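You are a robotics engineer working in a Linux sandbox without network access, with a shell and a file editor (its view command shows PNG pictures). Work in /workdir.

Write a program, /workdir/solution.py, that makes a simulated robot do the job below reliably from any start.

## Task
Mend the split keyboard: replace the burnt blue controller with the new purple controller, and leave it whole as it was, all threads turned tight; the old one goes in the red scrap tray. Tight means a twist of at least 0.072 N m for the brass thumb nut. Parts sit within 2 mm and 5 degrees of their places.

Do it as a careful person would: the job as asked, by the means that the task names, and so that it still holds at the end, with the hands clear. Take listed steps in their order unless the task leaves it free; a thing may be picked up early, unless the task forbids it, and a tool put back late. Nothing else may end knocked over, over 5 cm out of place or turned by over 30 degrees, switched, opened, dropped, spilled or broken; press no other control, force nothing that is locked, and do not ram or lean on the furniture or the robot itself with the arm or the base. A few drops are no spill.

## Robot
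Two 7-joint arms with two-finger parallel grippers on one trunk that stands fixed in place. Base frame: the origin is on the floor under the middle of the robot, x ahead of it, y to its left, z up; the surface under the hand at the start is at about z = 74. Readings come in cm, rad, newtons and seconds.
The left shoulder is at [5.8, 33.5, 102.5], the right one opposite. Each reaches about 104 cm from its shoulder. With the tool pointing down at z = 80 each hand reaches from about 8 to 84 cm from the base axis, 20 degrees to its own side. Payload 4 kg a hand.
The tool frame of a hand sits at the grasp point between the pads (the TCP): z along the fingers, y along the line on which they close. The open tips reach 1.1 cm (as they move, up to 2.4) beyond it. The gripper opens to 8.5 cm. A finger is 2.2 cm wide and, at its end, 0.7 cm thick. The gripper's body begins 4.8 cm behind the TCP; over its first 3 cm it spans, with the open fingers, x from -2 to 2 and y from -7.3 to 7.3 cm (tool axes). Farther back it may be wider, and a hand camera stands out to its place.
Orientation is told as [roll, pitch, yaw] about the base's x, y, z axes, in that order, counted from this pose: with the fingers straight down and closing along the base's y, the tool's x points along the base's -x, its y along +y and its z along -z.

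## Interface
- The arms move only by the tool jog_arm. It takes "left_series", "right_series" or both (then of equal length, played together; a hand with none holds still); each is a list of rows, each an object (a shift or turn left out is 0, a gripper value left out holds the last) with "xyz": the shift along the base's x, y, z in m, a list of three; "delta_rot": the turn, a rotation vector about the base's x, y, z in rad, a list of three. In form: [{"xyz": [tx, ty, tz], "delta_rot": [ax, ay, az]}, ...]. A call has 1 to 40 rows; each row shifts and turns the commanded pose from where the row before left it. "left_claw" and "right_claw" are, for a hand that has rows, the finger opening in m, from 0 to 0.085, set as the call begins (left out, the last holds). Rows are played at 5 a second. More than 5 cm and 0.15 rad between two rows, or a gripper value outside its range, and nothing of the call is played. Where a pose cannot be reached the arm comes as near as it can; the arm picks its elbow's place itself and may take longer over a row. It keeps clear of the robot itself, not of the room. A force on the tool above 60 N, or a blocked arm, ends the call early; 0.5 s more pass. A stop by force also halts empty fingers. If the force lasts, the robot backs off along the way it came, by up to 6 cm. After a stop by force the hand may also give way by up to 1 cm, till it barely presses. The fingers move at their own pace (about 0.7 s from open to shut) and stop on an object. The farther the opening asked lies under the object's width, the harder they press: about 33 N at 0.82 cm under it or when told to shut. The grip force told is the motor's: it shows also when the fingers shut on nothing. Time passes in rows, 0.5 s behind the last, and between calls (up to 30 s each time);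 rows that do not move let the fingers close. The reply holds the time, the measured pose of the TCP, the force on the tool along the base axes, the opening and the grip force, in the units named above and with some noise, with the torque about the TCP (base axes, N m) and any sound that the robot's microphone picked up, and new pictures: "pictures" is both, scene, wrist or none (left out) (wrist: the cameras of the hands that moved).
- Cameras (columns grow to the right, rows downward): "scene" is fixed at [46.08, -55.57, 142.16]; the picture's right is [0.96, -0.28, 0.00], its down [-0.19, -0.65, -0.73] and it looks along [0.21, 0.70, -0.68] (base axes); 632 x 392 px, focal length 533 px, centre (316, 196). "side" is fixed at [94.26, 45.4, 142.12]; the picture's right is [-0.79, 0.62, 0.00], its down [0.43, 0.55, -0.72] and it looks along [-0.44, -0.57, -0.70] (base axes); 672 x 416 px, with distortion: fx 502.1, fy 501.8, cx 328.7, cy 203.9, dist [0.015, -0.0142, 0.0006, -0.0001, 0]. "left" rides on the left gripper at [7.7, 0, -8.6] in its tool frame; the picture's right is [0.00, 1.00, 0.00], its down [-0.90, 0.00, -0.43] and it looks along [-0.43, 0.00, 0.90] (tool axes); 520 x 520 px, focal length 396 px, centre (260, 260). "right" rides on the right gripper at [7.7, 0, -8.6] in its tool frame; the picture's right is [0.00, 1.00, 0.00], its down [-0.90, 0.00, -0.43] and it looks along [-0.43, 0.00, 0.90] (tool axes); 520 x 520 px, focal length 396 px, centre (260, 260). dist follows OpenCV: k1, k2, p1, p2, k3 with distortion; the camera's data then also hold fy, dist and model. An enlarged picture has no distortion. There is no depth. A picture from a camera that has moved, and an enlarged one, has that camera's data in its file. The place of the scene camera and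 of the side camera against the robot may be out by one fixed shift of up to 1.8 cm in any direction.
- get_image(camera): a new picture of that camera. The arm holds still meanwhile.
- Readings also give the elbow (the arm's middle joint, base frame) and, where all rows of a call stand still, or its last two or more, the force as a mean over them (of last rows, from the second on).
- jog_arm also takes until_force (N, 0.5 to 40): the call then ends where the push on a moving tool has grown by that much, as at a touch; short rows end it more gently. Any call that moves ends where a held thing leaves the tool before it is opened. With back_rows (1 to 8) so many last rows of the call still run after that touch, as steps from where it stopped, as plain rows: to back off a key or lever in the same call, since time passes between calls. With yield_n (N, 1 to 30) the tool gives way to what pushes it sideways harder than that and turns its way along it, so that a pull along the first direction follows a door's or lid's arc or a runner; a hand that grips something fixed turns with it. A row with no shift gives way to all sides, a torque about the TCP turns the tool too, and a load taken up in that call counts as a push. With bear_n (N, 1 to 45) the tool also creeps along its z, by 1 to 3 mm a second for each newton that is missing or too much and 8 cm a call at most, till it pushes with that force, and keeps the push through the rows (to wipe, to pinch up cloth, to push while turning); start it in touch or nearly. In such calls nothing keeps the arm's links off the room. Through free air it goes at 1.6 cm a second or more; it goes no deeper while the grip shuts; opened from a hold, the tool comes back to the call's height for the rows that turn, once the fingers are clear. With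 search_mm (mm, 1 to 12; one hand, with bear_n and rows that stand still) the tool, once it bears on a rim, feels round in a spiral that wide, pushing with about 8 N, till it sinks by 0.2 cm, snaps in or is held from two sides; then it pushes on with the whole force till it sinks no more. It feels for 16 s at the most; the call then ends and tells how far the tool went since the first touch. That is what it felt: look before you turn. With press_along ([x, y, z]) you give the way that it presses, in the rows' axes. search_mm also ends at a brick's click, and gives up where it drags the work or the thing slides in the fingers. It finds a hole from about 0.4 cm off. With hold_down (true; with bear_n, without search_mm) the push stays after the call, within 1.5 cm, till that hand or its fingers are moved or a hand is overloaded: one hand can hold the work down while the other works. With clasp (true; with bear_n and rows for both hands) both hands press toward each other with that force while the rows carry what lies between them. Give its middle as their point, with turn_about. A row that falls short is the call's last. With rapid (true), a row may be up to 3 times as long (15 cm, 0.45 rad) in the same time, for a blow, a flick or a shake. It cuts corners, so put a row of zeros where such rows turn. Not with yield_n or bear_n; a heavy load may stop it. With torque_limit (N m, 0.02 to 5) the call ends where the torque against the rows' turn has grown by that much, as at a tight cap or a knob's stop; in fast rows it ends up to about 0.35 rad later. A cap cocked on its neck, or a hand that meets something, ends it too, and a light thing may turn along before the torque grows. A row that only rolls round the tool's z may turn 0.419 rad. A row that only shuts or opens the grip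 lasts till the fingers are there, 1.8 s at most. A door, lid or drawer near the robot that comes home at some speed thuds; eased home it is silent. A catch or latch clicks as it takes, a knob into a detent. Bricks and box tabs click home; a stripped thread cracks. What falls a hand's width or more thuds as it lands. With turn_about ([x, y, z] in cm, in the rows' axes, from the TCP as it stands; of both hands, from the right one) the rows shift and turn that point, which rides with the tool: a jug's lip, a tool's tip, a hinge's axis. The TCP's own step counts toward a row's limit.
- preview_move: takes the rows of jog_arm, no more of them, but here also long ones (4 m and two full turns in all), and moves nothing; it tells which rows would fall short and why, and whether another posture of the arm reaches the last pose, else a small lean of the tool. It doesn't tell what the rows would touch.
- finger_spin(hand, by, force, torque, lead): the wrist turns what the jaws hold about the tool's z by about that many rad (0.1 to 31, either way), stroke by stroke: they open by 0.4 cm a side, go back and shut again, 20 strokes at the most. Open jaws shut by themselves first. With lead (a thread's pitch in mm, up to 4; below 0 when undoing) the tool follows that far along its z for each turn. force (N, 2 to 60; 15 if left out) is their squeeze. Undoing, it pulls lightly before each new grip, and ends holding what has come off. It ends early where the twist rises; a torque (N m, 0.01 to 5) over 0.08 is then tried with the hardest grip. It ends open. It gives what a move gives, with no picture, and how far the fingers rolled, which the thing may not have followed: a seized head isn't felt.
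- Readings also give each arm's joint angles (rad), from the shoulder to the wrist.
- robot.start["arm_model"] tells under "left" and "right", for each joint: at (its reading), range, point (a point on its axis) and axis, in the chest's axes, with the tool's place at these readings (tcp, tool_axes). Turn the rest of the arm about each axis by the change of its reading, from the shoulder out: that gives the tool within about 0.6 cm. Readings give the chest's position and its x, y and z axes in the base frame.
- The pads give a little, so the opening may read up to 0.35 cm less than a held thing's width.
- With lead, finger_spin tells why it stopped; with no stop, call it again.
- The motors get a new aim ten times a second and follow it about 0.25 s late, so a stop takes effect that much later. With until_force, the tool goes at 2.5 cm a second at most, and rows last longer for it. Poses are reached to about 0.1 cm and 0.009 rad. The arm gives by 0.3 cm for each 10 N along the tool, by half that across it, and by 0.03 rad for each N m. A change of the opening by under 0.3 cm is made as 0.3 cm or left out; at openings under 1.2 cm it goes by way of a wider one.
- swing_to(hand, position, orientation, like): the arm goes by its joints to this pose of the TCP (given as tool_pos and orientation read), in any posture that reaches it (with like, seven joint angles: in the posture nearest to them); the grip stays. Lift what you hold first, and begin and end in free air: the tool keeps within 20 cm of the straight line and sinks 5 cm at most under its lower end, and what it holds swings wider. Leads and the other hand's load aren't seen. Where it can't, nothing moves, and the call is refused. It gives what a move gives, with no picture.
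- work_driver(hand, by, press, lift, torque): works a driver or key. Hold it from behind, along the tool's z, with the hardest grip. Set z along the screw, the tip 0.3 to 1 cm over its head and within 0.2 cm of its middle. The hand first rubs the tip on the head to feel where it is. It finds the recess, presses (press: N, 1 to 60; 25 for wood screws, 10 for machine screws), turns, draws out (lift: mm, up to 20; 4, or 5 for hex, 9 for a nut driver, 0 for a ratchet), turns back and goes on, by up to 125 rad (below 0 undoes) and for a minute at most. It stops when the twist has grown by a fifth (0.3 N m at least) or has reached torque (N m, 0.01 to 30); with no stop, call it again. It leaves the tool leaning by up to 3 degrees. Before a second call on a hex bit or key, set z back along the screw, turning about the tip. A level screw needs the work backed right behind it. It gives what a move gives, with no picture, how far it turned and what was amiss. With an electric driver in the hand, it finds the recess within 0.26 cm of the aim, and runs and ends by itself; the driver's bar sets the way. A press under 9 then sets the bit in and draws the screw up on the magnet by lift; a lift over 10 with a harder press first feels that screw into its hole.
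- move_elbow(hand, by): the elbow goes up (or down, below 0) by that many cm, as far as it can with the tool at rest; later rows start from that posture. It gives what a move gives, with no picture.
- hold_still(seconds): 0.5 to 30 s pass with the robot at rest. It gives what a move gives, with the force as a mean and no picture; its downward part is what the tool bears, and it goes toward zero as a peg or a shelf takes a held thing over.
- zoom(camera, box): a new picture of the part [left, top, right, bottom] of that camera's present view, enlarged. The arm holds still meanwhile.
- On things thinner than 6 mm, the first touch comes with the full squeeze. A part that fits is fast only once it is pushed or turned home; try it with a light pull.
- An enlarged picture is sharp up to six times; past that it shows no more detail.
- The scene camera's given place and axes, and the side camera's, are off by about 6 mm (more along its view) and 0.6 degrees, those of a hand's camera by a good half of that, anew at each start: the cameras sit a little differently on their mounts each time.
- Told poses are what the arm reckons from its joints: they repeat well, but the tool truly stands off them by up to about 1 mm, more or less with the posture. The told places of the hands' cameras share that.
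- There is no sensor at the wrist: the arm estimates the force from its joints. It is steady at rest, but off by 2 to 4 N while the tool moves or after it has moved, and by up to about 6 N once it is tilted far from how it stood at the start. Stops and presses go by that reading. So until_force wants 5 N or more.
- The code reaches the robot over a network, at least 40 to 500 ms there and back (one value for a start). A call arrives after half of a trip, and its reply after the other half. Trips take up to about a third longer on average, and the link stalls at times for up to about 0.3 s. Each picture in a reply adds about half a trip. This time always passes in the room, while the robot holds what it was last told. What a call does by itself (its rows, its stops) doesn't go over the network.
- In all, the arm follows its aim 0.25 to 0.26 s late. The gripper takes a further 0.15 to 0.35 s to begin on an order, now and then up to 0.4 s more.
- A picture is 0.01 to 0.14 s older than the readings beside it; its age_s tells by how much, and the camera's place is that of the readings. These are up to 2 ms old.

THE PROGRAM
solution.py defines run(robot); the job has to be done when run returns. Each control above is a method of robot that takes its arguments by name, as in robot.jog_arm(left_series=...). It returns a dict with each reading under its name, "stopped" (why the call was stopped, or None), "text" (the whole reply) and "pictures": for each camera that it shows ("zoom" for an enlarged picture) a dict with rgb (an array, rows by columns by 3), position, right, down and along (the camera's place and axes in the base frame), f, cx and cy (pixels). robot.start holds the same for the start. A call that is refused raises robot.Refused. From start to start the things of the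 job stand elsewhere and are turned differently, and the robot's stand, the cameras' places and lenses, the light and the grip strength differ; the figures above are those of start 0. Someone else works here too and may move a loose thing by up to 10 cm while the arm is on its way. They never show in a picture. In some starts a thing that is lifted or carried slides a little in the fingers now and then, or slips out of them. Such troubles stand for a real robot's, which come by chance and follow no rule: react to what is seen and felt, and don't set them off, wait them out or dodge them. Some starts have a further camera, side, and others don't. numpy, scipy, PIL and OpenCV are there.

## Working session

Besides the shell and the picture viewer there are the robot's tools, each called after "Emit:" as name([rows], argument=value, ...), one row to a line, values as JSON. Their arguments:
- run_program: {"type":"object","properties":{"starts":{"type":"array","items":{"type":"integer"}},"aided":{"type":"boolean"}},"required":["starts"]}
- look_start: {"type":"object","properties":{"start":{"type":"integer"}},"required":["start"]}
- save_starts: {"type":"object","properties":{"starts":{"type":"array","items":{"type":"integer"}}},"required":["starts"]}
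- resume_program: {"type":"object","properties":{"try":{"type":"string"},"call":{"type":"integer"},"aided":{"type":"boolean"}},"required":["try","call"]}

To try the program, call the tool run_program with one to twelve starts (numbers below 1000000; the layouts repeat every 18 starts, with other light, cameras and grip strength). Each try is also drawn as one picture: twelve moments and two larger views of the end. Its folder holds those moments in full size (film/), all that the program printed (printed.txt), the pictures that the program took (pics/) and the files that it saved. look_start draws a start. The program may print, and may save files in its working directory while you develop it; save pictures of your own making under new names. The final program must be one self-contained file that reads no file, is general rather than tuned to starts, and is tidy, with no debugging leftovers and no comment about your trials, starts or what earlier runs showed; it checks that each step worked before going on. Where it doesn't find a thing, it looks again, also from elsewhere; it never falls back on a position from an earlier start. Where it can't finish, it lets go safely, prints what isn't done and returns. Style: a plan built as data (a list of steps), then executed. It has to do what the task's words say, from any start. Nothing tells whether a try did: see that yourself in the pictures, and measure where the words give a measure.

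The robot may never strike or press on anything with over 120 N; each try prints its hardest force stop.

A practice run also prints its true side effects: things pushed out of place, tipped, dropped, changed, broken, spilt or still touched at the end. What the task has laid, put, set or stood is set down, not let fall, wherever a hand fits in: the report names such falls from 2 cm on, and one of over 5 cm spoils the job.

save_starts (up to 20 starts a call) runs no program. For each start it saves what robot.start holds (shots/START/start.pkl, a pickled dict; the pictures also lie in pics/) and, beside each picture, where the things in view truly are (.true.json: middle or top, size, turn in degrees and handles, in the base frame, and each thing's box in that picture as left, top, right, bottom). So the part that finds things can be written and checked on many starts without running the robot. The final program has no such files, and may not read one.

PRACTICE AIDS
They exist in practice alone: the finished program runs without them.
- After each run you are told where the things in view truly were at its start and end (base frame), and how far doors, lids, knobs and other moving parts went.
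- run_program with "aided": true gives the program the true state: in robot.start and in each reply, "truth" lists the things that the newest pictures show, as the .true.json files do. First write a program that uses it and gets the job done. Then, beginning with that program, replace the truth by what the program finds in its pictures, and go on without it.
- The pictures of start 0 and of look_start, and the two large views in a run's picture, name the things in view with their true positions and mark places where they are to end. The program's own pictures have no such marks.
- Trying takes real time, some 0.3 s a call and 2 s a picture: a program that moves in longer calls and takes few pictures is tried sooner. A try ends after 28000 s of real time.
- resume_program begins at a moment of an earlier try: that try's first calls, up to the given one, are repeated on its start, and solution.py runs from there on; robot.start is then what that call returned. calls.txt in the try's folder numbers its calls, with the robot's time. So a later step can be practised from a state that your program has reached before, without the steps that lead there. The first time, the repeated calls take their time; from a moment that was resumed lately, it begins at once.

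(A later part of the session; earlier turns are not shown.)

```bash
cd /workdir && cat dev/src/f_job.py
```

```text
# ---------------------------------------------------------------- the job

TABLE_GUESS = 74.0
LEFT_REST = pose(28, 48, 108)
SURVEY_POINTS = [(48, -28), (48, -4), (45, 17)]
CALIBRATION_POSES = [pose(yaw=yaw) @ pose(*place) for yaw in (0, -3.12)
                     for place in ((0, -2.5, 10.5), (-2, 4, 17), (1, 2.5, 10.5))]
THREAD_PITCH, THREAD_TRAVEL, STROKE = 0.07, 0.42, 5.0
TIGHTENING_TORQUES = (0.12, 0.12, 0.12, 0.1, 0.09)
STROKE_LEAD = THREAD_PITCH * STROKE / (2 * np.pi)
HOME, HEADROOM, CLIMB = 0.05, 0.9, 1.5
PARTS = (NEAR_NUT, FAR_NUT, GUARD, DISPLAY, OLD_CONTROLLER, NEW_CONTROLLER)


class Job:
    def __init__(self, robot):
        self.robot = robot
        self.hand = Hand(robot, "right")
        self.camera = Camera(robot, self.hand)
        self.table = TABLE_GUESS
        self.fixtures, self.keys, self.surveys = {}, None, 0
        self.loose = {NEW_CONTROLLER: NEW_CONTROLLER.spot}  # part off its seat: its pose in the spares tray's axes
        self.first_rise = {}                # part: how high it seemed to stand before it was taken off
        self.misses = []                    # hand poses at which the fingers got nothing
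        self.held = self.grip = self.span = None    # the part in the fingers, its pose in the hand, their gap

    @property
    def keyboard(self):
        return self.fixtures[KEYBOARD]

    @property
    def spares(self):
        return self.fixtures[SPARES]

    def over(self, frame, height):
        """An upright hand pose at a height over the table, turned with the pose where the wrist can."""
        yaw = heading(frame)
        return pose(*frame[:2, 3], self.table + height, yaw=yaw if -1.5 < yaw < 0.1 else 0)

    def whereabouts(self, part):
        return self.spares @ self.loose[part] if part in self.loose else self.keyboard @ part.seat

    def note(self, part, frame):
        self.loose[part] = inverse(self.spares) @ frame

    # ------------------------------------------------------------ getting about

    def relief(self, margin, without, floor=0.0):
        parts = {part: self.whereabouts(part) for part in PARTS if self.fixtures and part is not without}
        return Relief({**self.fixtures, **parts}, self.table + floor, margin)

    def extent(self):
        """Points that span the hand, and its load if it has one."""
        if not self.held:
            return hand_points(0, Hand.OPEN)
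        return np.vstack([hand_points(self.span, self.span + 1.1), carry_points(self.grip, points_of(self.held.solids))])

    def travel(self, goal, claw=None):
        """Up, across and down to a hand pose. A load is carried no higher than it has to be."""
        hand, pace, floor = (self.hand, 2.0, 1.0) if self.held else (self.hand, 4.0, STUD_TOP)
        if hand.flipped and not self.held:
            hand.move(at_height(hand.aim, self.table + 22))
            hand.swing_home()
        way = np.array([hand.aim] + hand.route(goal, pace))
        lifts = np.maximum(0, HEADROOM - self.relief(1.8, self.held, floor).clearance(way, self.extent()))
        rows_away = np.abs(np.arange(len(way)) - np.arange(len(way))[:, None])
        way[:, 2, 3] = np.max(way[:, 2, 3] + lifts - CLIMB * np.maximum(rows_away - 1, 0), axis=1)
        hand.follow(hand.between(hand.aim, way[0], pace / 2) + [*way, way[-1]] + hand.between(way[-1], goal, pace / 2),
                    claw)

    def carry(self, frame):
        """Brings the held part to a pose."""
        self.travel(frame @ inverse(self.grip))
        if apart(self.hand.pose @ self.grip, frame) > 0.3:
            self.hand.settle(frame @ inverse(self.grip))

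    # ------------------------------------------------------------ looking

    def survey(self):
        """Finds the keyboard and both trays; each further look is taken from somewhere else."""
        for _ in range(3):
            dx, dy = ((0, 0), (-7, 6), (4, -6))[self.surveys % 3]
            views = []
            for x, y in SURVEY_POINTS:
                self.travel(pose(x + dx, y + dy, self.table + 32), claw=None if self.held else Hand.OPEN)
                views.append(self.camera.wide())
            self.camera.balance(views)
            found = {fixture: recognise(fixture, views, self.table) for fixture in (KEYBOARD, SPARES, SCRAP)}
            missing = [fixture.name for fixture, frame in found.items() if frame is None]
            if not missing:
                self.fixtures = found
                return
            self.surveys += 1
        raise Trouble(f"not found: {', '.join(missing)}")

    def update(self, fixture):
        """Measures a fixture's pose anew from where the hand is; if it has gone, finds it and starts over."""
        view = self.camera.wide()
        if fixture is KEYBOARD:
            frame = self.keys.follow(view, self.keyboard)
        else:
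            frame, share = fit(fixture.edges, [view], self.fixtures[fixture], (0.6, 0.6, 0, 0, 0, 0.03), step=0.2)
            frame = frame if share > 0.35 else None
        if frame is None:
            self.survey()
            raise Trouble(f"the {fixture.name} was not where it had been")
        self.fixtures[fixture] = frame

    def sight(self, part, guess, spread):
        """A part's pose near a guess, seen from where the hand is, or None."""
        view = self.camera.close(guess, part.size[0] / 2 + 1)
        frame, share = fit(part.edges, [view], guess, np.multiply(spread, (1, 1, 1, 1, 1, not part.round)))
        return frame if share > GOOD_FIT else None

    def look_at_seat(self, part):
        """The pose of a part on or just over its seat, or None; its height is where the line of sight passes the seat."""
        self.travel(self.over(self.keyboard @ part.seat, 10.5), claw=max(4.0, part.width + 1.4))
        self.update(KEYBOARD)
        seat = self.keyboard @ part.seat
        frame = self.sight(part, seat @ pose(z=0.15), (0.15, 0.15, 0.4, 0.02, 0.05, 0.03))
        if frame is None:
            return None
        ray = (frame - self.hand.pose @ self.camera.mount)[:3, 3]
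        return shifted(frame, *ray * ((seat - frame)[:2, 3] @ ray[:2]) / (ray[:2] @ ray[:2]))

    def rise_over_seat(self, part, frame):
        """How high a pose stands over the part's seat, or None if it is not on it or is askew."""
        miss = step_between(self.keyboard @ part.seat, frame)
        turn = tilt(frame) if part.round else np.linalg.norm(miss[3:])
        return miss[2] if np.linalg.norm(miss[:2]) < 0.15 and abs(miss[2]) < 0.7 and turn < 0.1 else None

    def without_twin(self, part, view):
        """Paints the other nut out of a view, when a nut is looked for."""
        for twin in PARTS:
            if twin.colour == part.colour and twin is not part:
                view.paint_out(carry_points(self.whereabouts(twin), drum(0, 0, 1.0, -1.2, 0.1)[0]))
        return view

    def locate(self, part):
        """The pose of a loose part: looks where it was last, then over more and more of the table."""
        last, tried = pose(*self.whereabouts(part)[:2, 3], self.table), []
        lookouts = [facing(last) @ pose(-3, 0, 22)] \
            + [pose(x + dx, y, self.table + 26) for dx in (4, -8, 14) for x, y in SURVEY_POINTS]
        for lookout in lookouts:
            self.travel(lookout, claw=Hand.OPEN)
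            if lookout is lookouts[0] and apart(last, self.spares) < 9:
                self.update(SPARES)
            view = self.without_twin(part, self.camera.wide())
            found = [place for place, length, width in patches([view], part.colour, shifted(last, z=1.2), 60, 0.08, 0.4)
                     if 0.3 * part.size[0] < length < 1.5 * part.size[0] + 0.5 and width > 0.15
                     and place[0, 3] < self.keyboard[0, 3] + 16 and all(apart(place, other) > 1.5 for other in tried)]
            for place in sorted(found, key=lambda place: apart(place, last))[:3]:
                tried.append(place)
                frame = self.examine(part, place)
                if frame is not None:
                    self.note(part, frame)
                    return frame
        raise Trouble(f"the {part.name} is not to be found")

    def examine(self, part, place):
        """The pose of the part at a patch of its colour, from close views all round it, or None."""
        for turns in ((0, -2.1, -4.2), (-4.2, -2.1, 0)):
            silhouettes = []
            for turn in turns:
                self.travel(facing(place) @ pose(yaw=turn) @ pose(-2, 0, 8), claw=Hand.OPEN)
                view = self.without_twin(part, self.camera.close(place, part.size[0] / 2 + 2.5))
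                silhouettes.append(Silhouette(view, part.colour, place))
            silhouettes = [silhouette for silhouette in silhouettes if silhouette.outline is not None]
            if len(silhouettes) < 2:
                return None
            guess, place = place, pose(*meeting_point([silhouette.line_of_sight() for silhouette in silhouettes]))
            if not -0.5 < place[2, 3] - self.table < 8:
                return None
            if np.linalg.norm((place - guess)[:3, 3]) < 1.5:
                break
        return find_pose(part, silhouettes, place)

    def check_held(self):
        if not self.hand.holds(self.span):
            raise Trouble(f"the {self.held.name} is not in the fingers")

    def check_grip(self):
        """Measures how the part sits in the fingers."""
        self.check_held()
        part = self.held
        view = self.camera.close(self.hand.pose @ self.grip, part.size[0] / 2 + 0.8)
        spread = (0.55, 0.12, 0.4, 0.02, 0.2, 0 if part.round else 0.02)
        frame, share = fit(part.held_edges, [view], view.hand @ self.grip, spread)
        if share < GOOD_FIT:
            raise Trouble(f"the {part.name} does not show clearly in the fingers")
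        self.grip = inverse(view.hand) @ frame

    # ------------------------------------------------------------ taking

    def reach_for(self, grasp):
        """Brings the open fingers down on both sides of a part, square to the line on which they close."""
        part, goal = grasp.part, grasp.hand
        overlap = carry_points(grasp.frame, points_of(part.solids))[:, 2].max() \
            - carry_points(goal, hand_points(grasp.span, grasp.span))[:, 2].min()
        upward = [0, 0, 1] - goal[2, 1] * goal[:3, 1]
        hover = shifted(goal, *upward / upward[2] * max(1.2, overlap + 0.25))
        self.travel(shifted(hover, z=0.8), claw=grasp.span + grasp.play)
        if part in self.loose and grasp.usual and tilt(grasp.frame) < 0.1 \
                and self.sight(part, grasp.frame, (0.2, 0.2, 0.1, 0.02, 0.05, 0.05)) is None:
            raise Trouble(f"the {part.name} is no longer where it was")
        self.hand.settle(hover)
        if self.hand.push(goal, force=9, pace=0.25) and self.hand.pose[2, 3] > goal[2, 3] + 0.15:
            raise Trouble(f"something is in the way beside the {part.name}")

    def close_on(self, grasp):
        self.hand.set_claw(grasp.span - 0.85)
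        if not self.hand.holds(grasp.span):
            raise Trouble(f"the fingers missed the {grasp.part.name}")
        self.held, self.grip, self.span = grasp.part, grasp.grip, grasp.span

    def take(self, part, any_grip=False):
        """Gets a part into the fingers. One that lies amiss is set down again till the usual grasp takes it."""
        for _ in range(6):
            if self.held:
                self.stow()
            frame = None if part in self.loose else self.look_at_seat(part)
            if frame is None or self.rise_over_seat(part, frame) is None:
                self.note(part, self.whereabouts(part))
                frame = self.locate(part)
            rise = self.rise_over_seat(part, frame)
            if rise is not None:
                self.loose.pop(part, None)
                take_off = self.unscrew if part.round else self.pull_off
                take_off(part, rise - self.first_rise.setdefault(part, rise))
                return
            if self.pick_up(part, frame, any_grip).usual or any_grip:
                return
        raise Trouble(f"the {part.name} does not come to lie right")

    def pick_up(self, part, frame, any_grip):
        def cost(grasp):
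            failures = sum(np.linalg.norm(step_between(miss, grasp.hand) * (1, 1, 1, 5, 5, 5)) < 1.2
                           for miss in self.misses)
            return grasp.risk() + 0.6 * failures + (0 if any_grip else grasp.detour())

        reliefs = {play: self.relief(margin, part) for play, margin in PLAY_AND_MARGIN.items()}
        for grasp in best_grasps(part, frame, reliefs, cost)[:30]:
            if self.hand.can_reach(grasp.hand):
                self.misses.append(grasp.hand)
                self.reach_for(grasp)
                self.close_on(grasp)
                self.misses.pop()
                self.hand.lift(1.2, pace=0.3)
                return grasp
        raise Trouble(f"the fingers can't get at the {part.name}")

    def pull_off(self, part, rise):
        grasp = usual_grasp(part, self.keyboard @ part.seat @ pose(z=max(0.0, rise)))
        self.reach_for(grasp)
        self.close_on(grasp)
        self.hand.lift(1.5, pace=0.1)
        self.note(part, self.hand.pose @ self.grip)

    # ------------------------------------------------------------ letting go

    def landing(self, *places):
        """The hand's pose on touching down with its load at one of these places, turned like it: the safest."""
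        relief, load = self.relief(0.1, self.held), points_of(self.held.solids)
        hands = [place @ pose(*-(self.grip @ self.held.middle)[:3, 3]) for place in places]
        return min((shifted(hand, z=-relief.clearance(hand, self.extent())) for hand in hands),
                   key=lambda hand: left_to_chance(hand @ self.grip, relief.clearance(hand @ self.grip, load)))

    def set_down(self, goal):
        """Lowers the held part toward a hand pose until something bears it, and lets it go."""
        self.travel(shifted(goal, z=0.5))
        self.check_held()
        if not self.hand.lower(3.0, pace=0.1):
            raise Trouble(f"nothing bears the {self.held.name} there")
        self.let_go()

    def let_go(self):
        """Opens the fingers and draws them out."""
        part, self.held = self.held, None
        if part in self.loose:
            self.note(part, self.hand.pose @ self.grip)
        self.hand.set_claw(min(Hand.OPEN, self.span + 1.1))
        self.hand.move(self.hand.aim @ pose(z=2.0), pace=0.5)

    def stow(self):
        """Sets the held part down on its spot in the spares tray, as nearly upright as the hand can bring it."""
        part, pitch = self.held, righting_pitch(self.grip)
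        self.travel(shifted(self.landing(self.spares @ part.spot), z=2.4))
        self.update(SPARES)
        spot = self.spares @ part.spot
        yaw = bearing(spot) - np.pi * (pitch > 0) if pitch else heading(spot) - np.pi / 2 * (self.span > part.width)
        self.set_down(self.landing(*(pose(*spot[:3, 3], pitch=lean, yaw=yaw) for lean in np.linspace(pitch, 0, 15))))

    # ------------------------------------------------------------ threads

    def on_stud(self, nut, rise):
        return usual_grasp(nut, pose(*(self.keyboard @ nut.seat)[:3, 3]) @ pose(z=rise))

    def strokes(self, nut, travel):
        """Runs a nut up (or down) its thread by at most `travel`, in long turns of the wrist."""
        ends = (-STROKE, 0.0) if travel > 0 else (0.0, -STROKE)
        for _ in range(int(abs(travel) / STROKE_LEAD)):
            self.hand.roll(ends[0] - self.hand.yaw, claw=nut.width + 0.9)
            self.hand.roll(ends[1] - self.hand.yaw, claw=nut.width - 0.6)
            if not self.hand.holds(nut.width):
                raise Trouble(f"the fingers missed the {nut.name}")
        self.hand.roll(-self.hand.yaw, claw=nut.width + 0.9)

    def unscrew(self, nut, rise):
        """Runs a nut to the top of its thread and off. One that only catches there comes off by a light pull."""
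        grasp = self.on_stud(nut, THREAD_TRAVEL / 2)
        self.reach_for(grasp)
        self.strokes(nut, max(0.0, THREAD_TRAVEL - max(0.0, rise)))
        self.hand.lift(THREAD_TRAVEL / 2)
        for _ in range(4):
            stop = self.hand.spin(by=-20, lead=-10 * THREAD_PITCH)
            if "come off" in stop or "too hard" in stop:
                self.close_on(grasp)
                if self.hand.push(shifted(self.hand.aim, z=1.2), force=9, pace=0.2):
                    break
                self.note(nut, self.hand.pose @ self.grip)
                return
        raise Trouble(f"the {nut.name} does not come off")

    def start_thread(self, nut):
        """Gives the held nut its first turn on the stud, about its own axis."""
        axis = pose(*(self.hand.aim @ self.grip)[:3, 3])
        turns = np.linspace(0, -STROKE - self.hand.yaw, 41)[1:]
        self.hand.follow([axis @ pose(z=turn * STROKE_LEAD / STROKE, yaw=turn) @ inverse(axis) @ self.hand.aim
                          for turn in turns])

    def screw_down(self, nut, rise):
        self.reach_for(self.on_stud(nut, 0.1))
        self.strokes(nut, min(0.0, 0.02 - rise))
        for torque in TIGHTENING_TORQUES:
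            if "torque asked" in self.hand.spin(by=20, lead=10 * THREAD_PITCH, torque=torque):
                return
        raise Trouble(f"the {nut.name} does not come tight")

    # ------------------------------------------------------------ mounting

    def offer(self, part, mouth, entered):
        """Lowers the held part onto its seat. It first meets the seat `mouth` over it, and is in at `entered`."""
        self.take(part)
        self.check_grip()
        self.carry(shifted(self.keyboard @ part.seat, z=mouth + 0.45))
        for dx, dy in ((0, 0), (0, 0), (0.05, 0), (-0.05, 0), (0, 0.05), (0, -0.05)):
            self.update(KEYBOARD)
            self.check_grip()
            seat = self.keyboard @ part.seat @ pose(dx, dy)
            self.hand.settle(shifted(seat, z=mouth + 0.2) @ inverse(self.grip))
            touched = self.hand.push(shifted(seat, z=-0.7) @ inverse(self.grip), force=8)
            rise = (self.hand.pose @ self.grip - seat)[2, 3]
            if touched and rise < entered:
                del self.loose[part]
                return
            self.hand.lift(mouth + 0.45 - rise, pace=0.25)
        raise Trouble(f"the {part.name} does not find its place")

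    def rise_of(self, part, most):
        """How much higher a part stands than at first. One that is askew, or over `most`, counts as loose."""
        frame = self.look_at_seat(part)
        rise = None if frame is None else self.rise_over_seat(part, frame)
        if rise is not None:
            rise -= self.first_rise.get(OLD_CONTROLLER if part is NEW_CONTROLLER else part, 0.0)
            if -0.3 < rise < most:
                return rise
        self.note(part, self.keyboard @ part.seat)
        raise Trouble(f"the {part.name} is not in its place")

    # ------------------------------------------------------------ the steps of the plan

    def clear_left_arm(self):
        Hand(self.robot, "left").move(LEFT_REST, pace=4.0)

    def calibrate(self):
        """Feels the height of a nut, then sets the camera right by views of both nuts."""
        hand, nut = self.hand, NEAR_NUT
        self.travel(self.over(self.keyboard, 13), claw=Hand.OPEN)
        keyboard, share = fit(KEYBOARD.edges, [self.camera.wide()], self.keyboard, (1, 1, 0, 0, 0, 0.04), step=0.2)
        if share < GOOD_FIT:
            self.survey()
            raise Trouble("the keyboard was not where it had been")
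        self.travel(self.over(keyboard @ nut.seat, NUT_TOP + 3.9), claw=0.0)
        if not hand.lower(2.8, pace=0.1):
            raise Trouble("the fingertips did not meet the nut")
        keyboard = at_height(keyboard, hand.pose[2, 3] - fingertip_reach(0) - NUT_TOP)
        hand.lift(2.0)
        shots = []
        for lookout in CALIBRATION_POSES:
            self.travel(pose(*keyboard[:3, 3]) @ lookout, claw=Hand.OPEN)
            shots.append((hand.pose, self.camera.zoom(keyboard @ pose(z=NUT_TOP), 5.2)))
        self.fixtures[KEYBOARD] = self.camera.calibrate(shots, keyboard)
        self.table = keyboard[2, 3]
        self.fixtures = {fixture: at_height(frame, self.table) for fixture, frame in self.fixtures.items()}
        self.travel(self.over(self.keyboard @ pose(0, 2), 12))
        self.keys = KeyTracker(self.camera.wide(), self.keyboard)

    def lay_aside(self, part):
        self.take(part)
        self.stow()
        self.travel(self.over(self.whereabouts(part), 8.5), claw=part.width + 2)
        frame = self.sight(part, upright(self.whereabouts(part)), (0.6, 0.4, 0.3, 0, 0, 0.1))
        self.note(part, self.locate(part) if frame is None else frame)

    def discard(self, part):
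        def landing():
            place = facing(self.fixtures[SCRAP])
            return self.landing(*(shifted(place, *ahead * place[:2, 0]) for ahead in (-1, 0, 1)))

        def inside(frame):
            return np.all(np.abs((inverse(self.fixtures[SCRAP]) @ frame @ part.middle)[:3, 3]) < (3.2, 4.2, 1.9))

        if not self.held and part in self.loose and inside(self.locate(part)):
            return
        self.take(part, any_grip=True)
        self.travel(shifted(landing(), z=2.8))
        self.update(SCRAP)
        self.set_down(landing())
        if not inside(self.locate(part)):
            raise Trouble(f"the {part.name} does not lie in the scrap tray")

    def plug_in(self, part):
        if part in self.loose:
            self.hand.snapped = False
            self.offer(part, mouth=0.35, entered=0.26)
            self.hand.press_till_snap()
            self.let_go()
        if self.rise_of(part, most=0.3) > HOME or not self.hand.snapped:
            self.hand.snapped = False
            self.travel(self.keyboard @ part.seat @ pose(part.grip_at[0] - 0.15, 0, fingertip_reach(0) + 1.0), claw=0.0)
            self.hand.lower(1.4)
            self.hand.press_till_snap()
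            if self.rise_of(part, most=0.3) > HOME:
                raise Trouble(f"the {part.name} is not home")

    def set_on_studs(self, part):
        if part in self.loose:
            self.offer(part, mouth=1.2, entered=0.2)
            self.let_go()
        self.rise_of(part, most=0.25)

    def screw_on(self, nut):
        if nut in self.loose:
            self.offer(nut, mouth=0.9, entered=0.7)
            self.start_thread(nut)
            self.let_go()
        self.screw_down(nut, self.rise_of(nut, most=0.6))
        if self.rise_of(nut, most=0.6) > 0.1:
            raise Trouble(f"the {nut.name} is tight but not down on the guard")

    def withdraw(self):
        self.travel(pose(45, -20, self.table + 28), claw=Hand.OPEN)

    # ------------------------------------------------------------ after trouble

    def regroup(self):
        """Brings what the job believes in line with the fingers, and gets them free."""
        hand = self.hand
        hand.reply = self.robot.hold_still(seconds=0.5)
        hand.anchor()
        if self.held and not hand.holds(self.span):
            if self.held in self.loose:
                self.note(self.held, hand.pose @ self.grip)
            self.held = None
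        elif self.held and self.held not in self.loose:
            self.let_go()
        if not self.held:
            hand.set_claw(min(Hand.OPEN, hand.reading("finger_gap") + 1.0))
            hand.lift(3.0)

    def give_up(self):
        """Puts down what the fingers hold, and gets clear."""
        if self.held:
            self.stow()
        self.withdraw()


# What is to be done, the step that does it, and the parts that it is done with.
PLAN = [
    ("move the left arm aside", Job.clear_left_arm),
    ("find the keyboard and the trays", Job.survey),
    ("calibrate the hand camera", Job.calibrate),
    ("take off the near thumb nut", Job.lay_aside, NEAR_NUT),
    ("take off the far thumb nut", Job.lay_aside, FAR_NUT),
    ("take off the guard", Job.lay_aside, GUARD),
    ("unplug the display", Job.lay_aside, DISPLAY),
    ("put the burnt controller in the scrap tray", Job.discard, OLD_CONTROLLER),
    ("plug in the new controller", Job.plug_in, NEW_CONTROLLER),
    ("plug in the display", Job.plug_in, DISPLAY),
    ("put the guard back", Job.set_on_studs, GUARD),
    ("screw the near thumb nut tight", Job.screw_on, NEAR_NUT),
    ("screw the far thumb nut tight", Job.screw_on, FAR_NUT),
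    ("withdraw the hand", Job.withdraw),
]
ATTEMPTS = 7


def attempt(robot, label, action, *arguments):
    try:
        action(*arguments)
    except (Trouble, robot.Refused) as trouble:
        print(f"{label}: {trouble}")
        return False
    return True


def run(robot):
    job = Job(robot)
    for index, (label, step, *parts) in enumerate(PLAN):
        for _ in range(ATTEMPTS):
            if attempt(robot, label, step, job, *parts):
                break
            attempt(robot, "freeing the hand", job.regroup)
        else:
            attempt(robot, "letting go", job.give_up)
            print("Not done:", "; ".join(label for label, *_ in PLAN[index:]))
            return
    print("The keyboard is mended.")
```

```bash
cd /workdir && cat dev/src/b_vision.py; cat dev/hooks.py dev/x_torture.py dev/tor.sh dev/sum.sh dev/t2.py
```

```text
# ---------------------------------------------------------------- pictures

# Hue from, hue to (degrees in the plane of log R/G and log B/G), least saturation, least brightness.
COLOURS = {
    "red": (-16, 14, 0.45, 35),
    "orange": (-58, -25, 0.5, 50),
    "brass": (-90, -62, 0.45, 45),
    "beige": (-80, -40, 0.085, 100),
    "green": (165, 252, 0.17, 50),
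    "purple": (42, 88, 0.3, 35),
    "blue": (98, 155, 0.3, 35),
}


class View:
    """A picture taken at a hand pose by the camera on its `mount`; `gains` undo the colour cast."""

    def __init__(self, picture, hand, mount, gains):
        self.hand, self.frame = hand, hand @ mount
        self.focal = picture["f"]
        self.centre = np.array([picture["cx"], picture["cy"]]) - 0.5
        self.rgb = cv2.GaussianBlur(np.float32(picture["rgb"] * gains), (0, 0), 1.0) + 4

    def project(self, points):
        local = (points - self.frame[:3, 3]) @ self.frame[:3, :3]
        return local[..., :2] / np.maximum(local[..., 2:], 1.0) * self.focal + self.centre

    def on_level(self, pixels, z):
        """Where the rays through these pixels meet the height z."""
        pixels = np.atleast_2d(pixels)
        rays = np.c_[(pixels - self.centre) / self.focal, np.ones(len(pixels))] @ self.frame[:3, :3].T
        return self.frame[:3, 3] + rays * ((z - self.frame[2, 3]) / rays[:, 2:])

    def shows(self, pixels, margin=3):
        return np.all((pixels >= margin) & (pixels < np.array(self.rgb.shape[1::-1]) - margin), axis=-1)

    def scale_at(self, point):
        """Pixels to a centimetre."""
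        return self.focal / max((point - self.frame[:3, 3]) @ self.frame[:3, 2], 1.0)

    def mask(self, colour):
        low, high, vivid, bright = COLOURS[colour]
        logs = np.log(self.rgb)
        red, blue = logs[..., 0] - logs[..., 1], logs[..., 2] - logs[..., 1]
        hue, saturation = np.degrees(np.arctan2(blue, red)), np.hypot(red, blue)
        return ((hue - low) % 360 < high - low) & (saturation > vivid) & (self.rgb.max(axis=2) > bright)

    def paint_out(self, points):
        cv2.fillConvexPoly(self.rgb, cv2.convexHull(np.int32(self.project(points))), (128, 128, 128))

    def from_above(self, image, frame, half_x, half_y, cell):
        """Resamples an image of this view on the xy plane of a pose: rows along x, columns along y."""
        x, y = np.meshgrid(spaced(half_x, cell), spaced(half_y, cell), indexing="ij")
        pixels = self.project(carry_points(frame, np.dstack([x, y, 0 * x])))
        return cv2.remap(np.float32(image), np.float32(pixels), None, cv2.INTER_LINEAR)


def camera_pose(picture):
    frame = pose(*picture["position"])
    axes = np.array([picture["right"], picture["down"], picture["along"]], float).T
    frame[:3, :3] = Rotation.from_matrix(axes).as_matrix()
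    return frame


def spaced(half, step):
    count = int(round(half / step))
    return np.arange(-count, count + 1) * step


# ---------------------------------------------------------------- edge models and their fit
# An edge sample is a row of: place (3), direction (3), tone (3), wall (1). Seen from above, the
# tone (weights on R, G, B) is stronger to the left of the direction. Where the wall below an edge
# faces the camera, the outline runs along the wall's foot.


def samples(points, directions, tone, wall):
    count = len(points)
    return np.c_[points, np.broadcast_to(directions, (count, 3)), np.tile(tone, (count, 1)), np.full(count, wall)]


def line(start, end, tone, wall=0.0, pitch=0.1):
    span = np.subtract(end, start, dtype=float)
    length = np.linalg.norm(span)
    count = max(2, int(length / pitch))
    return samples(start + np.outer((np.arange(count) + 0.5) / count, span), span / length, tone, wall)


def rectangle(x0, x1, half_y, z, tone, wall=0.0, corner=0.06, pitch=0.1):
    x, y = (x0 + corner, x1 - corner), half_y - corner
    sides = [((x[0], -half_y), (x[1], -half_y)), ((x1, -y), (x1, y)),
             ((x[1], half_y), (x[0], half_y)), ((x0, y), (x0, -y))]
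    return np.vstack([line((*start, z), (*end, z), tone, wall, pitch) for start, end in sides])


def circles(centres, radius, tone, wall=0.0, count=8):
    angles = (np.arange(count) + 0.5) * 2 * np.pi / count
    spokes = np.c_[np.cos(angles), np.sin(angles), np.zeros(count)]
    return np.vstack([samples(centre + radius * spokes, np.cross([0, 0, 1], spokes), tone, wall)
                      for centre in np.array(centres, float)])


def outline(model, frame, view):
    """The samples' places in the model's axes, their pixels, and the pixel direction toward the tone."""
    eye = carry_points(inverse(frame), view.frame[None, :3, 3])
    faces_eye = np.sum((eye - model[:, :3]) * np.cross(model[:, 3:6], [0, 0, 1]), axis=-1) > 0
    places = model[:, :3] - (faces_eye * model[:, 9])[..., None] * [0, 0, 1]
    pixels = view.project(carry_points(frame, places))
    along = view.project(carry_points(frame, places + 0.01 * model[:, 3:6])) - pixels
    return places, pixels, along[..., ::-1] * [1, -1] / np.linalg.norm(along, axis=-1, keepdims=True)


def best_candidate(model, views, frames, blur):
    """Of many poses, the one whose edges lie best on those of the pictures, blurred by `blur` cm."""
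    model = model[np.linspace(0, len(model) - 1, min(len(model), 160)).astype(int)]
    scores = np.zeros(len(frames))
    for view in views:
        sigma = max(1.0, blur * view.scale_at(frames[0, :3, 3]))
        logs = cv2.GaussianBlur(np.log(view.rgb), (0, 0), sigma)
        slopes = np.stack([np.gradient(logs, axis=1), np.gradient(logs, axis=0)], axis=2) * sigma
        for first in range(0, len(frames), 500):
            _, pixels, inward = outline(model, frames[first:first + 500], view)
            shown = view.shows(pixels)
            column, row = np.moveaxis(np.rint(pixels * shown[..., None]).astype(int), -1, 0)
            rise = np.einsum("mnac,mna,nc->mn", slopes[row, column], inward, model[:, 6:9])
            scores[first:first + 500] += np.mean(np.tanh(rise / 0.1) * shown, axis=1)
    return frames[np.argmax(scores)]


def match_edges(model, frame, view, reach):
    """Looks for each sample's edge within `reach` pixels; gives the places, and their edges as lines."""
    places, pixels, inward = outline(model, frame, view)
    offsets = np.arange(-reach - 2.0, reach + 3.0)
    across = np.float32(pixels[:, None] + offsets[:, None] * inward[:, None])
    strips = cv2.remap(view.rgb, across, None, cv2.INTER_LINEAR, borderMode=cv2.BORDER_REPLICATE)
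    slopes = (strips[:, 2:] - strips[:, :-2]) / strips.mean(axis=1, keepdims=True)
    rise = np.einsum("nsc,nc->ns", slopes, model[:, 6:9])
    peak = np.argmax(rise[:, 1:-1] * np.exp(-0.5 * (offsets[2:-2] / reach) ** 2), axis=1) + 1
    before, top, after = (rise[np.arange(len(rise)), peak + side] for side in (-1, 0, 1))
    offset = offsets[peak + 1] + np.clip(0.5 * (before - after) / np.minimum(before - 2 * top + after, -1e-6), -1, 1)
    found = (top > 0.05) & view.shows(pixels) & (np.abs(offset) < reach)
    return places[found], inward[found], (np.sum(pixels * inward, axis=1) + offset)[found]


def edge_errors(matches, frame, view):
    places, inward, levels = matches
    return np.sum(view.project(carry_points(frame, places)) * inward, axis=-1) - levels


def refine(model, views, frame, prior, spread):
    """Draws a pose onto the edges, held to `prior` within `spread`; gives it and the share of edges met."""
    spread = np.maximum(spread, 1e-4)
    probes = steps_to_poses(np.vstack([np.zeros(6), 1e-4 * np.eye(6)]))
    for reach in (10, 10, 8, 8, 6, 5, 4, 3, 3, 3):
        matches = [match_edges(model, frame, view, reach) for view in views]
        for _ in range(3):
            errors = np.hstack([edge_errors(match, frame @ probes, view) for match, view in zip(matches, views)])
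            weights = 1 / np.sqrt((1 + (errors[0] / (0.08 * reach ** 2)) ** 2) * max(1.0, errors.shape[1] / 30))
            system = np.vstack([(errors[1:] - errors[0]).T / 1e-4 * weights[:, None], np.diag(1 / spread)])
            wanted = np.r_[-errors[0] * weights, -step_between(prior, frame) / spread]
            frame = frame @ steps_to_poses(np.linalg.lstsq(system, wanted, rcond=None)[0])
    shown = sum(np.sum(view.shows(outline(model, frame, view)[1])) for view in views)
    return frame, np.sum(np.abs(errors[0]) < 2) / max(shown, 0.3 * len(model))


def fit(model, views, guess, spread, step=0.08):
    """The pose of a model within `spread` (shifts and turns in its own axes) of a guess."""
    spread = np.array(spread, float)
    size = np.abs(model[:, :3]).max(axis=0)
    levers = np.r_[1, 1, 1, size[1], size[0], size[:2].max()]
    axes = [spaced(half, step / lever) if half * lever > step else [0] for half, lever in zip(spread, levers)]
    start = best_candidate(model, views, guess @ steps_to_poses(list(itertools.product(*axes))), step / 2)
    return max((refine(model, views, frame, guess, spread) for frame in (guess, start)), key=lambda found: found[1])


# ---------------------------------------------------------------- solid models and their fit
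# A solid is a pair: points that span it, and its look. A part's solids are listed from the bottom up.

OWN_COLOUR, BLACK, HOLE, PLAIN = 1, 2, 3, 4


def block(x0, x1, y0, y1, z0, z1, look=PLAIN, pitch=0.5):
    axes = [np.linspace(low, high, int(np.ceil((high - low) / pitch)) + 1)
            for low, high in ((x0, x1), (y0, y1), (z0, z1))]
    return np.stack(np.meshgrid(*axes), axis=-1).reshape(-1, 3), look


def drum(x, y, radius, z0, z1, look=PLAIN):
    angles = np.arange(16) * np.pi / 8
    return np.array([(x + radius * np.cos(a), y + radius * np.sin(a), z) for a in angles for z in (z0, z1)]), look


def points_of(solids):
    return np.vstack([points for points, _ in solids])


def bridged(mask, reach):
    size = 2 * int(reach / 2) + 1
    disc = cv2.getStructuringElement(cv2.MORPH_ELLIPSE, (size, size))
    return cv2.morphologyEx(np.uint8(mask), cv2.MORPH_CLOSE, disc)


class Silhouette:
    """The patch of a colour that a view shows nearest to a place; rates poses of a solid model against it."""
    SHRINK = 3

    def __init__(self, view, colour, place):
        self.view, scale = view, view.scale_at(place[:3, 3])
        coloured, brightness = bridged(view.mask(colour), 0.22 * scale), view.rgb.max(axis=2)
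        outlines = cv2.findContours(bridged(coloured, 0.8 * scale), cv2.RETR_EXTERNAL, cv2.CHAIN_APPROX_SIMPLE)[0]
        aim = tuple(view.project(place[:3, 3]))
        self.outline = max((found for found in outlines if cv2.arcLength(found, True) > 2.5 * scale), default=None,
                           key=lambda found: cv2.pointPolygonTest(found, aim, True))
        if self.outline is not None:
            patch = coloured * cv2.drawContours(np.zeros_like(coloured), [self.outline], 0, 1, cv2.FILLED)
            dark = np.clip(2.0 - 3.0 * brightness / np.median(brightness[patch > 0]), 0, 1)
            self.patch = self.shrunk(patch)
            rewards = {OWN_COLOUR: coloured - 0.45, BLACK: 0.6 * dark - 0.25,
                       HOLE: 3 * np.maximum(dark, 1 - coloured) - 0.5}
            glare = brightness > max(190, 1.3 * np.median(brightness), 0.9 * brightness.max())
            self.rewards = {look: self.shrunk(reward * (coloured | ~glare)) for look, reward in rewards.items()}

    def shrunk(self, image):
        return cv2.resize(np.float32(image), None, fx=1 / self.SHRINK, fy=1 / self.SHRINK, interpolation=cv2.INTER_AREA)

    def line_of_sight(self):
        along = self.view.on_level(cv2.minAreaRect(self.outline)[0], 0)[0] - self.view.frame[:3, 3]
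        return self.view.frame[:3, 3], along / np.linalg.norm(along)

    def draw(self, solids, frame):
        canvas = np.zeros(self.patch.shape, np.uint8)
        from_above = (self.view.frame[:3, 3] - frame[:3, 3]) @ frame[:3, 2] > 0
        for points, look in solids if from_above else solids[::-1]:
            pixels = (self.view.project(carry_points(frame, points)) + 0.5) / self.SHRINK - 0.5
            cv2.fillConvexPoly(canvas, cv2.convexHull(np.int32(pixels * 16)), look, shift=4)
        return canvas

    def score(self, solids, frame):
        canvas = self.draw(solids, frame)
        return sum(np.sum(reward[canvas == look]) for look, reward in self.rewards.items())

    def agreement(self, solids, frame):
        """The less of two shares: of the model's colour that lies in the patch, and of the patch that it covers."""
        canvas = self.draw(solids, frame)
        own = canvas == OWN_COLOUR
        return min(np.sum(self.patch[own]) / (np.sum(own) + 1), np.sum(self.patch[canvas > 0]) / np.sum(self.patch))


def meeting_point(lines):
    across = [np.eye(3) - np.outer(along, along) for _, along in lines]
    return np.linalg.solve(sum(across), sum(side @ origin for side, (origin, _) in zip(across, lines)))


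def climb(score, frame, levers, steps):
    """Shifts and turns a pose, by each step (cm) in turn, for as long as its score rises."""
    best = score(frame)
    for step in steps:
        moves = steps_to_poses(np.vstack([np.eye(6), -np.eye(6)]) * step / np.r_[1, 1, 1, levers])
        for _ in range(6):
            before = best
            for move in moves:
                rating = score(frame @ move)
                if rating > best:
                    best, frame = rating, frame @ move
            if best == before:
                break
    return best, frame


def fit_solids(solids, middle, size, silhouettes, place):
    """The pose, any way up, of a solid model whose middle lies near a place."""
    to_origin, levers = inverse(middle), np.array([size[1], size[0], size[0]]) / 2

    def score(frame):
        return sum(silhouette.score(solids, frame @ to_origin) for silhouette in silhouettes)

    def best_of(guesses, steps):
        return max((climb(score, guess, levers, steps) for guess in guesses), key=lambda result: result[0])[1]

    guesses = [max((place @ pose(0, 0, 0, roll, pitch, yaw) for yaw in np.arange(24) * np.pi / 12), key=score)
               for pitch in (0, -0.6, 0.6, -1.3, 1.3) for roll in np.radians([0, 180, 90, 270, 45, 135, 225, 315])]
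    best = best_of(guesses[:4] + sorted(guesses[4:], key=score)[-5:], (0.3, 0.15, 0.08))
    for steps in ((0.15, 0.08), (0.08, 0.04, 0.02)):
        best = best_of([best, best @ pose(roll=np.pi), best @ pose(pitch=np.pi), best @ pose(yaw=np.pi)], steps)
    return best @ to_origin




# ================= DEV HOOKS =================
import builtins, pickle, traceback, functools, json
import warnings; warnings.simplefilter("ignore"); np.set_printoptions(precision=3, suppress=True, linewidth=200)
_LOG = open('log.txt', 'w'); _S = {'job': None, 'n': 0, 'truth': {}, 'calls': 0}
def _log(*a):
    j = _S['job']; builtins.print('%6.1f #%d' % (j.hand.reply.get('t', 0) if j else 0, _S['calls']), *a, file=_LOG, flush=True)
def print(*a):
    _log('PRINT', *a); builtins.print(*[str(x)[:150] for x in a])
def _six(T): return np.r_[T[:3, 3], np.degrees(Rotation.from_matrix(T[:3, :3]).as_euler('xyz'))].round(3)
def _fmt(x):
    if isinstance(x, np.ndarray) and x.shape == (4, 4): return str(_six(x))
    if isinstance(x, (Part, Fixture)): return x.name
    if isinstance(x, Grasp): return '%s hand %s grip %s span %.1f play %.2f usual %s bite %.2f risk %.2f detour %.2f' % (x.part.name, _six(x.hand).round(1), _six(x.grip).round(1), x.span, x.play, x.usual, x.bite(), x.risk(), x.detour())
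    if isinstance(x, float): return '%.3f' % x
    if isinstance(x, tuple): return '(' + ', '.join(map(_fmt, x)) + ')'
    return str(x)[:60]
_view_init = View.__init__
def _vi(self, picture, hand, mount, gains):
    _view_init(self, picture, hand, mount, gains); self.told = camera_pose(picture); self.args = (picture, hand, mount, gains)
    _S.setdefault('views', []).append(dict(call=_S['calls'], hand=hand, told=self.told, mount=mount, gains=gains, f=picture['f'], cx=picture['cx'])); pickle.dump(_S['views'], open('views.pkl', 'wb'))
View.__init__ = _vi
_fit = fit
def fit(model, views, guess, spread, step=0.08, **k):
    T, s = _fit(model, views, guess, spread, step, **k); _S['n'] += 1
    import sys; who = sys._getframe(1).f_code.co_name
    if who in ('find_pose', '<listcomp>', '<genexpr>') or who in ('calibrate', 'recognise') and s > .5: return T, s
    _log('   fit', _S['n'], who, 'share %.2f' % s, 'd', step_between(guess, T))
    if who in ('check_grip', 'sight', 'update', 'examine') and (s < .62 or _S.get('all')):
        ims = []
        for v in views:
            im = np.ascontiguousarray(np.clip((v.rgb / 255) ** .7 * 255, 0, 255).astype(np.uint8)[:, :, ::-1])
            pl, px, inw = outline(model, T, v); m = match_edges(model, T, v, 3); e = edge_errors(m, T, v); good = {tuple(p) for p, x in zip(m[0], e) if abs(x) < 2}
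            for p, q in zip(px, pl): cv2.circle(im, tuple(int(x) for x in np.rint(np.clip(p, -1e4, 1e4) * 8)), 10, (0, 255, 0) if tuple(q) in good else (0, 0, 255), -1, cv2.LINE_AA, 3)
            ims.append(im)
        cv2.imwrite('fit%03d.jpg' % _S['n'], np.hstack(ims))
    return T, s
def _wrap(cls, name, after=None):
    f = getattr(cls, name)
    @functools.wraps(f)
    def g(self, *a, **k):
        if after is None: _log(name, *map(_fmt, a))
        r = f(self, *a, **k)
        if after: _log('  ', name, *[_fmt(x) for x in a if not isinstance(x, (list, np.ndarray, Grasp))], '->', after(self, r))
        return r
    setattr(cls, name, g)
def _hand(h, r): return '%s pos %s F %s gap %s/%s %s' % (_fmt(r), _six(h.pose), h.reading('contact_force'), h.reading('finger_gap'), h.reading('grip_force'), [l for l in h.reply['text'].split('\n') if 'heard' in l or 'reach' in l or 'fingers' in l])
for _n in ('push', 'spin', 'lift'): _wrap(Hand, _n, _hand)
_wrap(Job, 'strokes', lambda j, r: _hand(j.hand, None))
_wrap(Job, 'start_thread', lambda j, r: _hand(j.hand, None))
_wrap(Job, 'close_on', lambda j, r: _hand(j.hand, None))
_wrap(Job, 'check_grip', lambda j, r: _six(j.grip))
_wrap(Job, 'update', lambda j, r: {f.name[:6]: _six(T)[[0, 1, 5]].tolist() for f, T in j.fixtures.items()})
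_wrap(Job, 'survey', lambda j, r: {f.name[:6]: _six(T)[[0, 1, 5]].tolist() for f, T in j.fixtures.items()})
for _n in ('rise_over_seat', 'locate', 'examine', 'offer'): _wrap(Job, _n, lambda j, r: _fmt(r))
_wrap(Hand, 'can_reach', lambda h, r: r); _wrap(Hand, 'swing_home', _hand)
_wrap(Job, 'reach_for'); _wrap(Job, 'set_down'); _wrap(Job, 'let_go', lambda j, r: (_six(j.hand.pose), j.hand.reading('joint angles')))
_wrap(Job, 'look_at_seat', lambda j, r: None if r is None else _six(inverse(j.keyboard) @ r))
_wrap(Camera, 'calibrate', lambda c, r: (_six(r), _six(inverse(c.told_mount) @ c.mount), c.offset[:3, 3]))
_find_pose = find_pose
def find_pose(part, silhouettes, place):
    T = _find_pose(part, silhouettes, place); _S['n'] += 1
    t = [t for t in _S.get('now', []) if 'centre' in t and np.linalg.norm(place[:3, 3] - t['centre']) < 2 and t['name'].startswith(_KEY[part.name])]
    if t:
        t = min(t, key=lambda t: np.linalg.norm(place[:3, 3] - t['centre'])); zc = {'br': -0.55, 'gr': -0.15, 're': -0.27, 'pu': -0.245, 'bl': -0.245}[part.colour[:2]]
        e = None if T is None else (((T @ pose(z=zc))[:3, 3] - t['centre']).round(2), round(np.degrees(tilt(T))), round(np.degrees(wrapped(heading(T) - np.radians(90 + t['yaw'])))))
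        _log('   POSE', _S['n'], part.name, 'true', t['centre'], 'tilt', t['tilt'], 'err', e)
        if T is None or t['tilt'] > 3 or np.linalg.norm(e[0]) > 0.15 or e[1] > 3:
            pickle.dump(dict(part=part.name, truth=t, place=place, table=_S['job'].table, views=[s.view.args for s in silhouettes]), open('drop_%s_%03d.pkl' % (part.name.replace(' ', '_'), _S['n']), 'wb'))
    return T
_KEY = {'near thumb nut': 'brass', 'far thumb nut': 'brass', 'guard': 'green', 'display': 'red disp', 'burnt controller': 'burnt', 'new controller': 'new purple'}
_attempt = attempt
def attempt(robot, label, action, *a):
    _log('==', label)
    j = _S['job']
    try: pickle.dump(_state(j), open('state%04d.pkl' % _S['calls'], 'wb'))
    except Exception as e: _log('nostate', e)
    return _attempt(robot, label, action, *a)
def _state(j):
    return dict(table=j.table, fixtures={f.name: T for f, T in j.fixtures.items()}, letters=j.keys and j.keys.letters, loose={p.name: T for p, T in j.loose.items()}, span=j.span,
                first={p.name: r for p, r in j.first_rise.items()}, held=j.held and j.held.name, grip=j.grip, zero=j.hand.wrist_zero, on_tool=j.camera.told_mount, offset=j.camera.offset, mount=j.camera.mount, gains=j.camera.gains, lens={k: v for k, v in j.camera.lens.items() if k != 'rgb'})
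class _Robot:
    def __init__(s, r): s.r = r; s.Refused = r.Refused; s.start = r.start
    def __getattr__(s, n):
        def call(**k):
            r = getattr(s.r, n)(**k); _S['calls'] += 1
            if r.get('stopped') and 'as much as was asked' not in r['stopped']: _log('   STOP', n, r['stopped'][:150])
            if 'heard' in r.get('text', ''): _log('   HEARD', [l for l in r['text'].split('\n') if 'heard' in l])
            if r.get('truth'): _S['now'] = r['truth']
            for t in r.get('truth', []):
                if 'centre' not in t or 'leaflet' in t['name']: continue
                key = (t['name'], tuple(t['centre']), t.get('yaw'), t.get('tilt'))
                if key not in _S['truth']: _S['truth'][key] = 1; _log('      TRUE', t['name'][:16], t['centre'], t.get('yaw'), t.get('tilt'))
            return r
        return call
_job_init = Job.__init__
def _ji(self, robot):
    _job_init(self, robot); _S['job'] = self
Job.__init__ = _ji
_run = run
def run(robot):
    try: _run(_Robot(robot))
    except Exception: _log(traceback.format_exc()); builtins.print(traceback.format_exc()[-700:])
# forced drops, with the program's own recovery
_T={'armed':False,'label':None,'rng':None}; DROP_P=0.7
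_travel=Job.travel
def _tr(self, goal, claw=None):
    hand=self.hand
    if not (self.held and _T['armed'] and apart(hand.aim,goal)>8): return _travel(self,goal,claw)
    _T['armed']=False; rng=_T['rng']; got=[]; hand.follow=lambda frames,claw=None: got.append(frames)
    _travel(self,goal); del hand.follow
    frames=got[0]; d=np.array([apart(x,frames[0]) for x in frames]); k=max(int(np.argmax(d>rng.uniform(0.0,0.95)*d[-1]))-1,1)
    hand.play(frames[:k]); hand.play(frames[k:k+4],claw=self.span+0.35); hand.set_claw(self.span-0.85)
    _log('DROP',self.held.name,'from h %.1f'%((frames[k]@self.grip)[2,3]-self.table)); raise Trouble('forced drop')
Job.travel=_tr
def _run(robot):
    job=Job(robot); _T['rng']=np.random.default_rng(int(abs(job.hand.pose[0,3]*1e4+robot.start['pictures']['right']['rgb'].sum())))
    for label,step,*parts in PLAN:
        _T['armed']=bool(parts) and _T['rng'].uniform()<DROP_P; t0=job.hand.reply['t']
        for n in range(ATTEMPTS):
            if attempt(robot,label,step,job,*parts): _log('STEP ok',label,'tries',n+1,'time %d'%(job.hand.reply['t']-t0)); break
            attempt(robot,'freeing the hand',job.regroup)
        else:
            _log('STEP FAILED',label); builtins.print('FAILED',label); attempt(robot,'letting go',job.give_up)
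            if step is not Job.lay_aside and step is not Job.discard: return
            job.note(parts[0],job.whereabouts(parts[0]))
def print(*a): _log('PRINT',*a)
#!/bin/bash
for r in "$@"; do echo "=== $r"; grep -E "PRINT|Traceback|Error|DROP|STEP|POSE|reach_for.*usual False|swing_home|can_reach -> False" $r/log.txt | grep -v "forced drop" | grep -vE "tries 1 |POSE.*tilt 0 err .*, 0, " | sed -E 's/array//; s/ +/ /g; s/ grip \[[^]]*\]//; s/usual False //; s/thumb //' | uniq -c -f3 | sed -E 's/^ +1 +//' | cut -c1-170; done
#!/bin/bash
# sum.sh runfolders...
for r in "$@"; do echo "=== $r"; grep -E "PRINT|Traceback|Error|HEARD.*(thud|crack|clat)" $r/log.txt | cut -c1-160; 
python - $r <<'PY'
import re,sys
L=open(sys.argv[1]+'/log.txt').read().split('\n')
print('  offers', ' '.join('%s:%s'%(m.group(1)[:4],m.group(2)) for l in L for m in [re.search(r'rise_over_seat (.*) -> (\S+)',l)] if m and m.group(1)))
print('  lowfits', ' '.join('%s/%s:%s'%m.groups() for l in L for m in [re.search(r'fit (\d+) (\w+) share (\S+)',l)] if m and float(m.group(3))<0.6 and m.group(2) not in ('recognise',)))
print('  slides', ' '.join('%s@%s:%s'%(m.group(1),l.split()[1],m.group(2)) for l in L for m in [re.search(r'fit (\d+) check_grip share \S+ d \[(.*)\]',l)] if m and (max(abs(float(x)) for x in m.group(2).split()[:3])>0.22 or max(abs(float(x)) for x in m.group(2).split()[3:])>0.04)))
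PY
done
exec(open('/workdir/dev/ds.py').read())
for _f in sorted(glob.glob('/workdir/dev/src/[de]_*.py')): exec(open(_f).read())
from multiprocessing import Pool
pat=sys.argv[1] if len(sys.argv)>1 else '*'
files=sorted(glob.glob('/workdir/runs/023_*/drop_%s.pkl'%pat),key=lambda f:(f.split('drop_')[1].replace('near','far')[:5],f))
FX={f.name:f for f in (KEYBOARD,SPARES,SCRAP)}
def one(f):
    d=load(f); t=d['truth']; P=d['P']; near=pose(*t['centre']); cache='/tmp/pose_'+d['tag'].replace(' ','_')+P.name[:3]+'.pkl'
    if os.path.exists(cache): F=pickle.load(open(cache,'rb'))
    else:
        S=[s for s in (Silhouette(v,P.colour,near) for v in d['V'][-3:]) if s.outline is not None]
        F=find_pose(P,S,pose(*meeting_point([s.line_of_sight() for s in S]))) if len(S)>1 else None
        pickle.dump(F,open(cache,'wb'))
    if F is None: return d['tag']+' none'
    places={FX[k]:v for k,v in d['fix'].items()}; t0=time.time()
    R={play:Relief(places,d['table'],m) for play,m in PLAY_AND_MARGIN.items()}; t1=time.time()
    G=best_grasps(P,F,R,lambda g:g.risk()+g.detour())
    if not G: return d['tag']+' NO GRASP z %.2f tilt %d'%(F[2,3]-d['table'],t['tilt'])
    g=G[0]; p=righting_pitch(g.grip)
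    return '%s t%3d n%3d hand %s span %.1f play %.1f %s bite %.2f risk %.2f det %.2f pitch %d resid %d %.1f+%.1fs'%(d['tag'].ljust(12),t['tilt'],len(G),six(g.hand)[3:].round(0),g.span,g.play,'U' if g.usual else '-',g.bite(),g.risk(),g.detour(),np.degrees(p),np.degrees(tilt(pose(pitch=p)@g.grip)),t1-t0,time.time()-t1)
with Pool(2) as p: print('\n'.join(p.map(one,files)))
```

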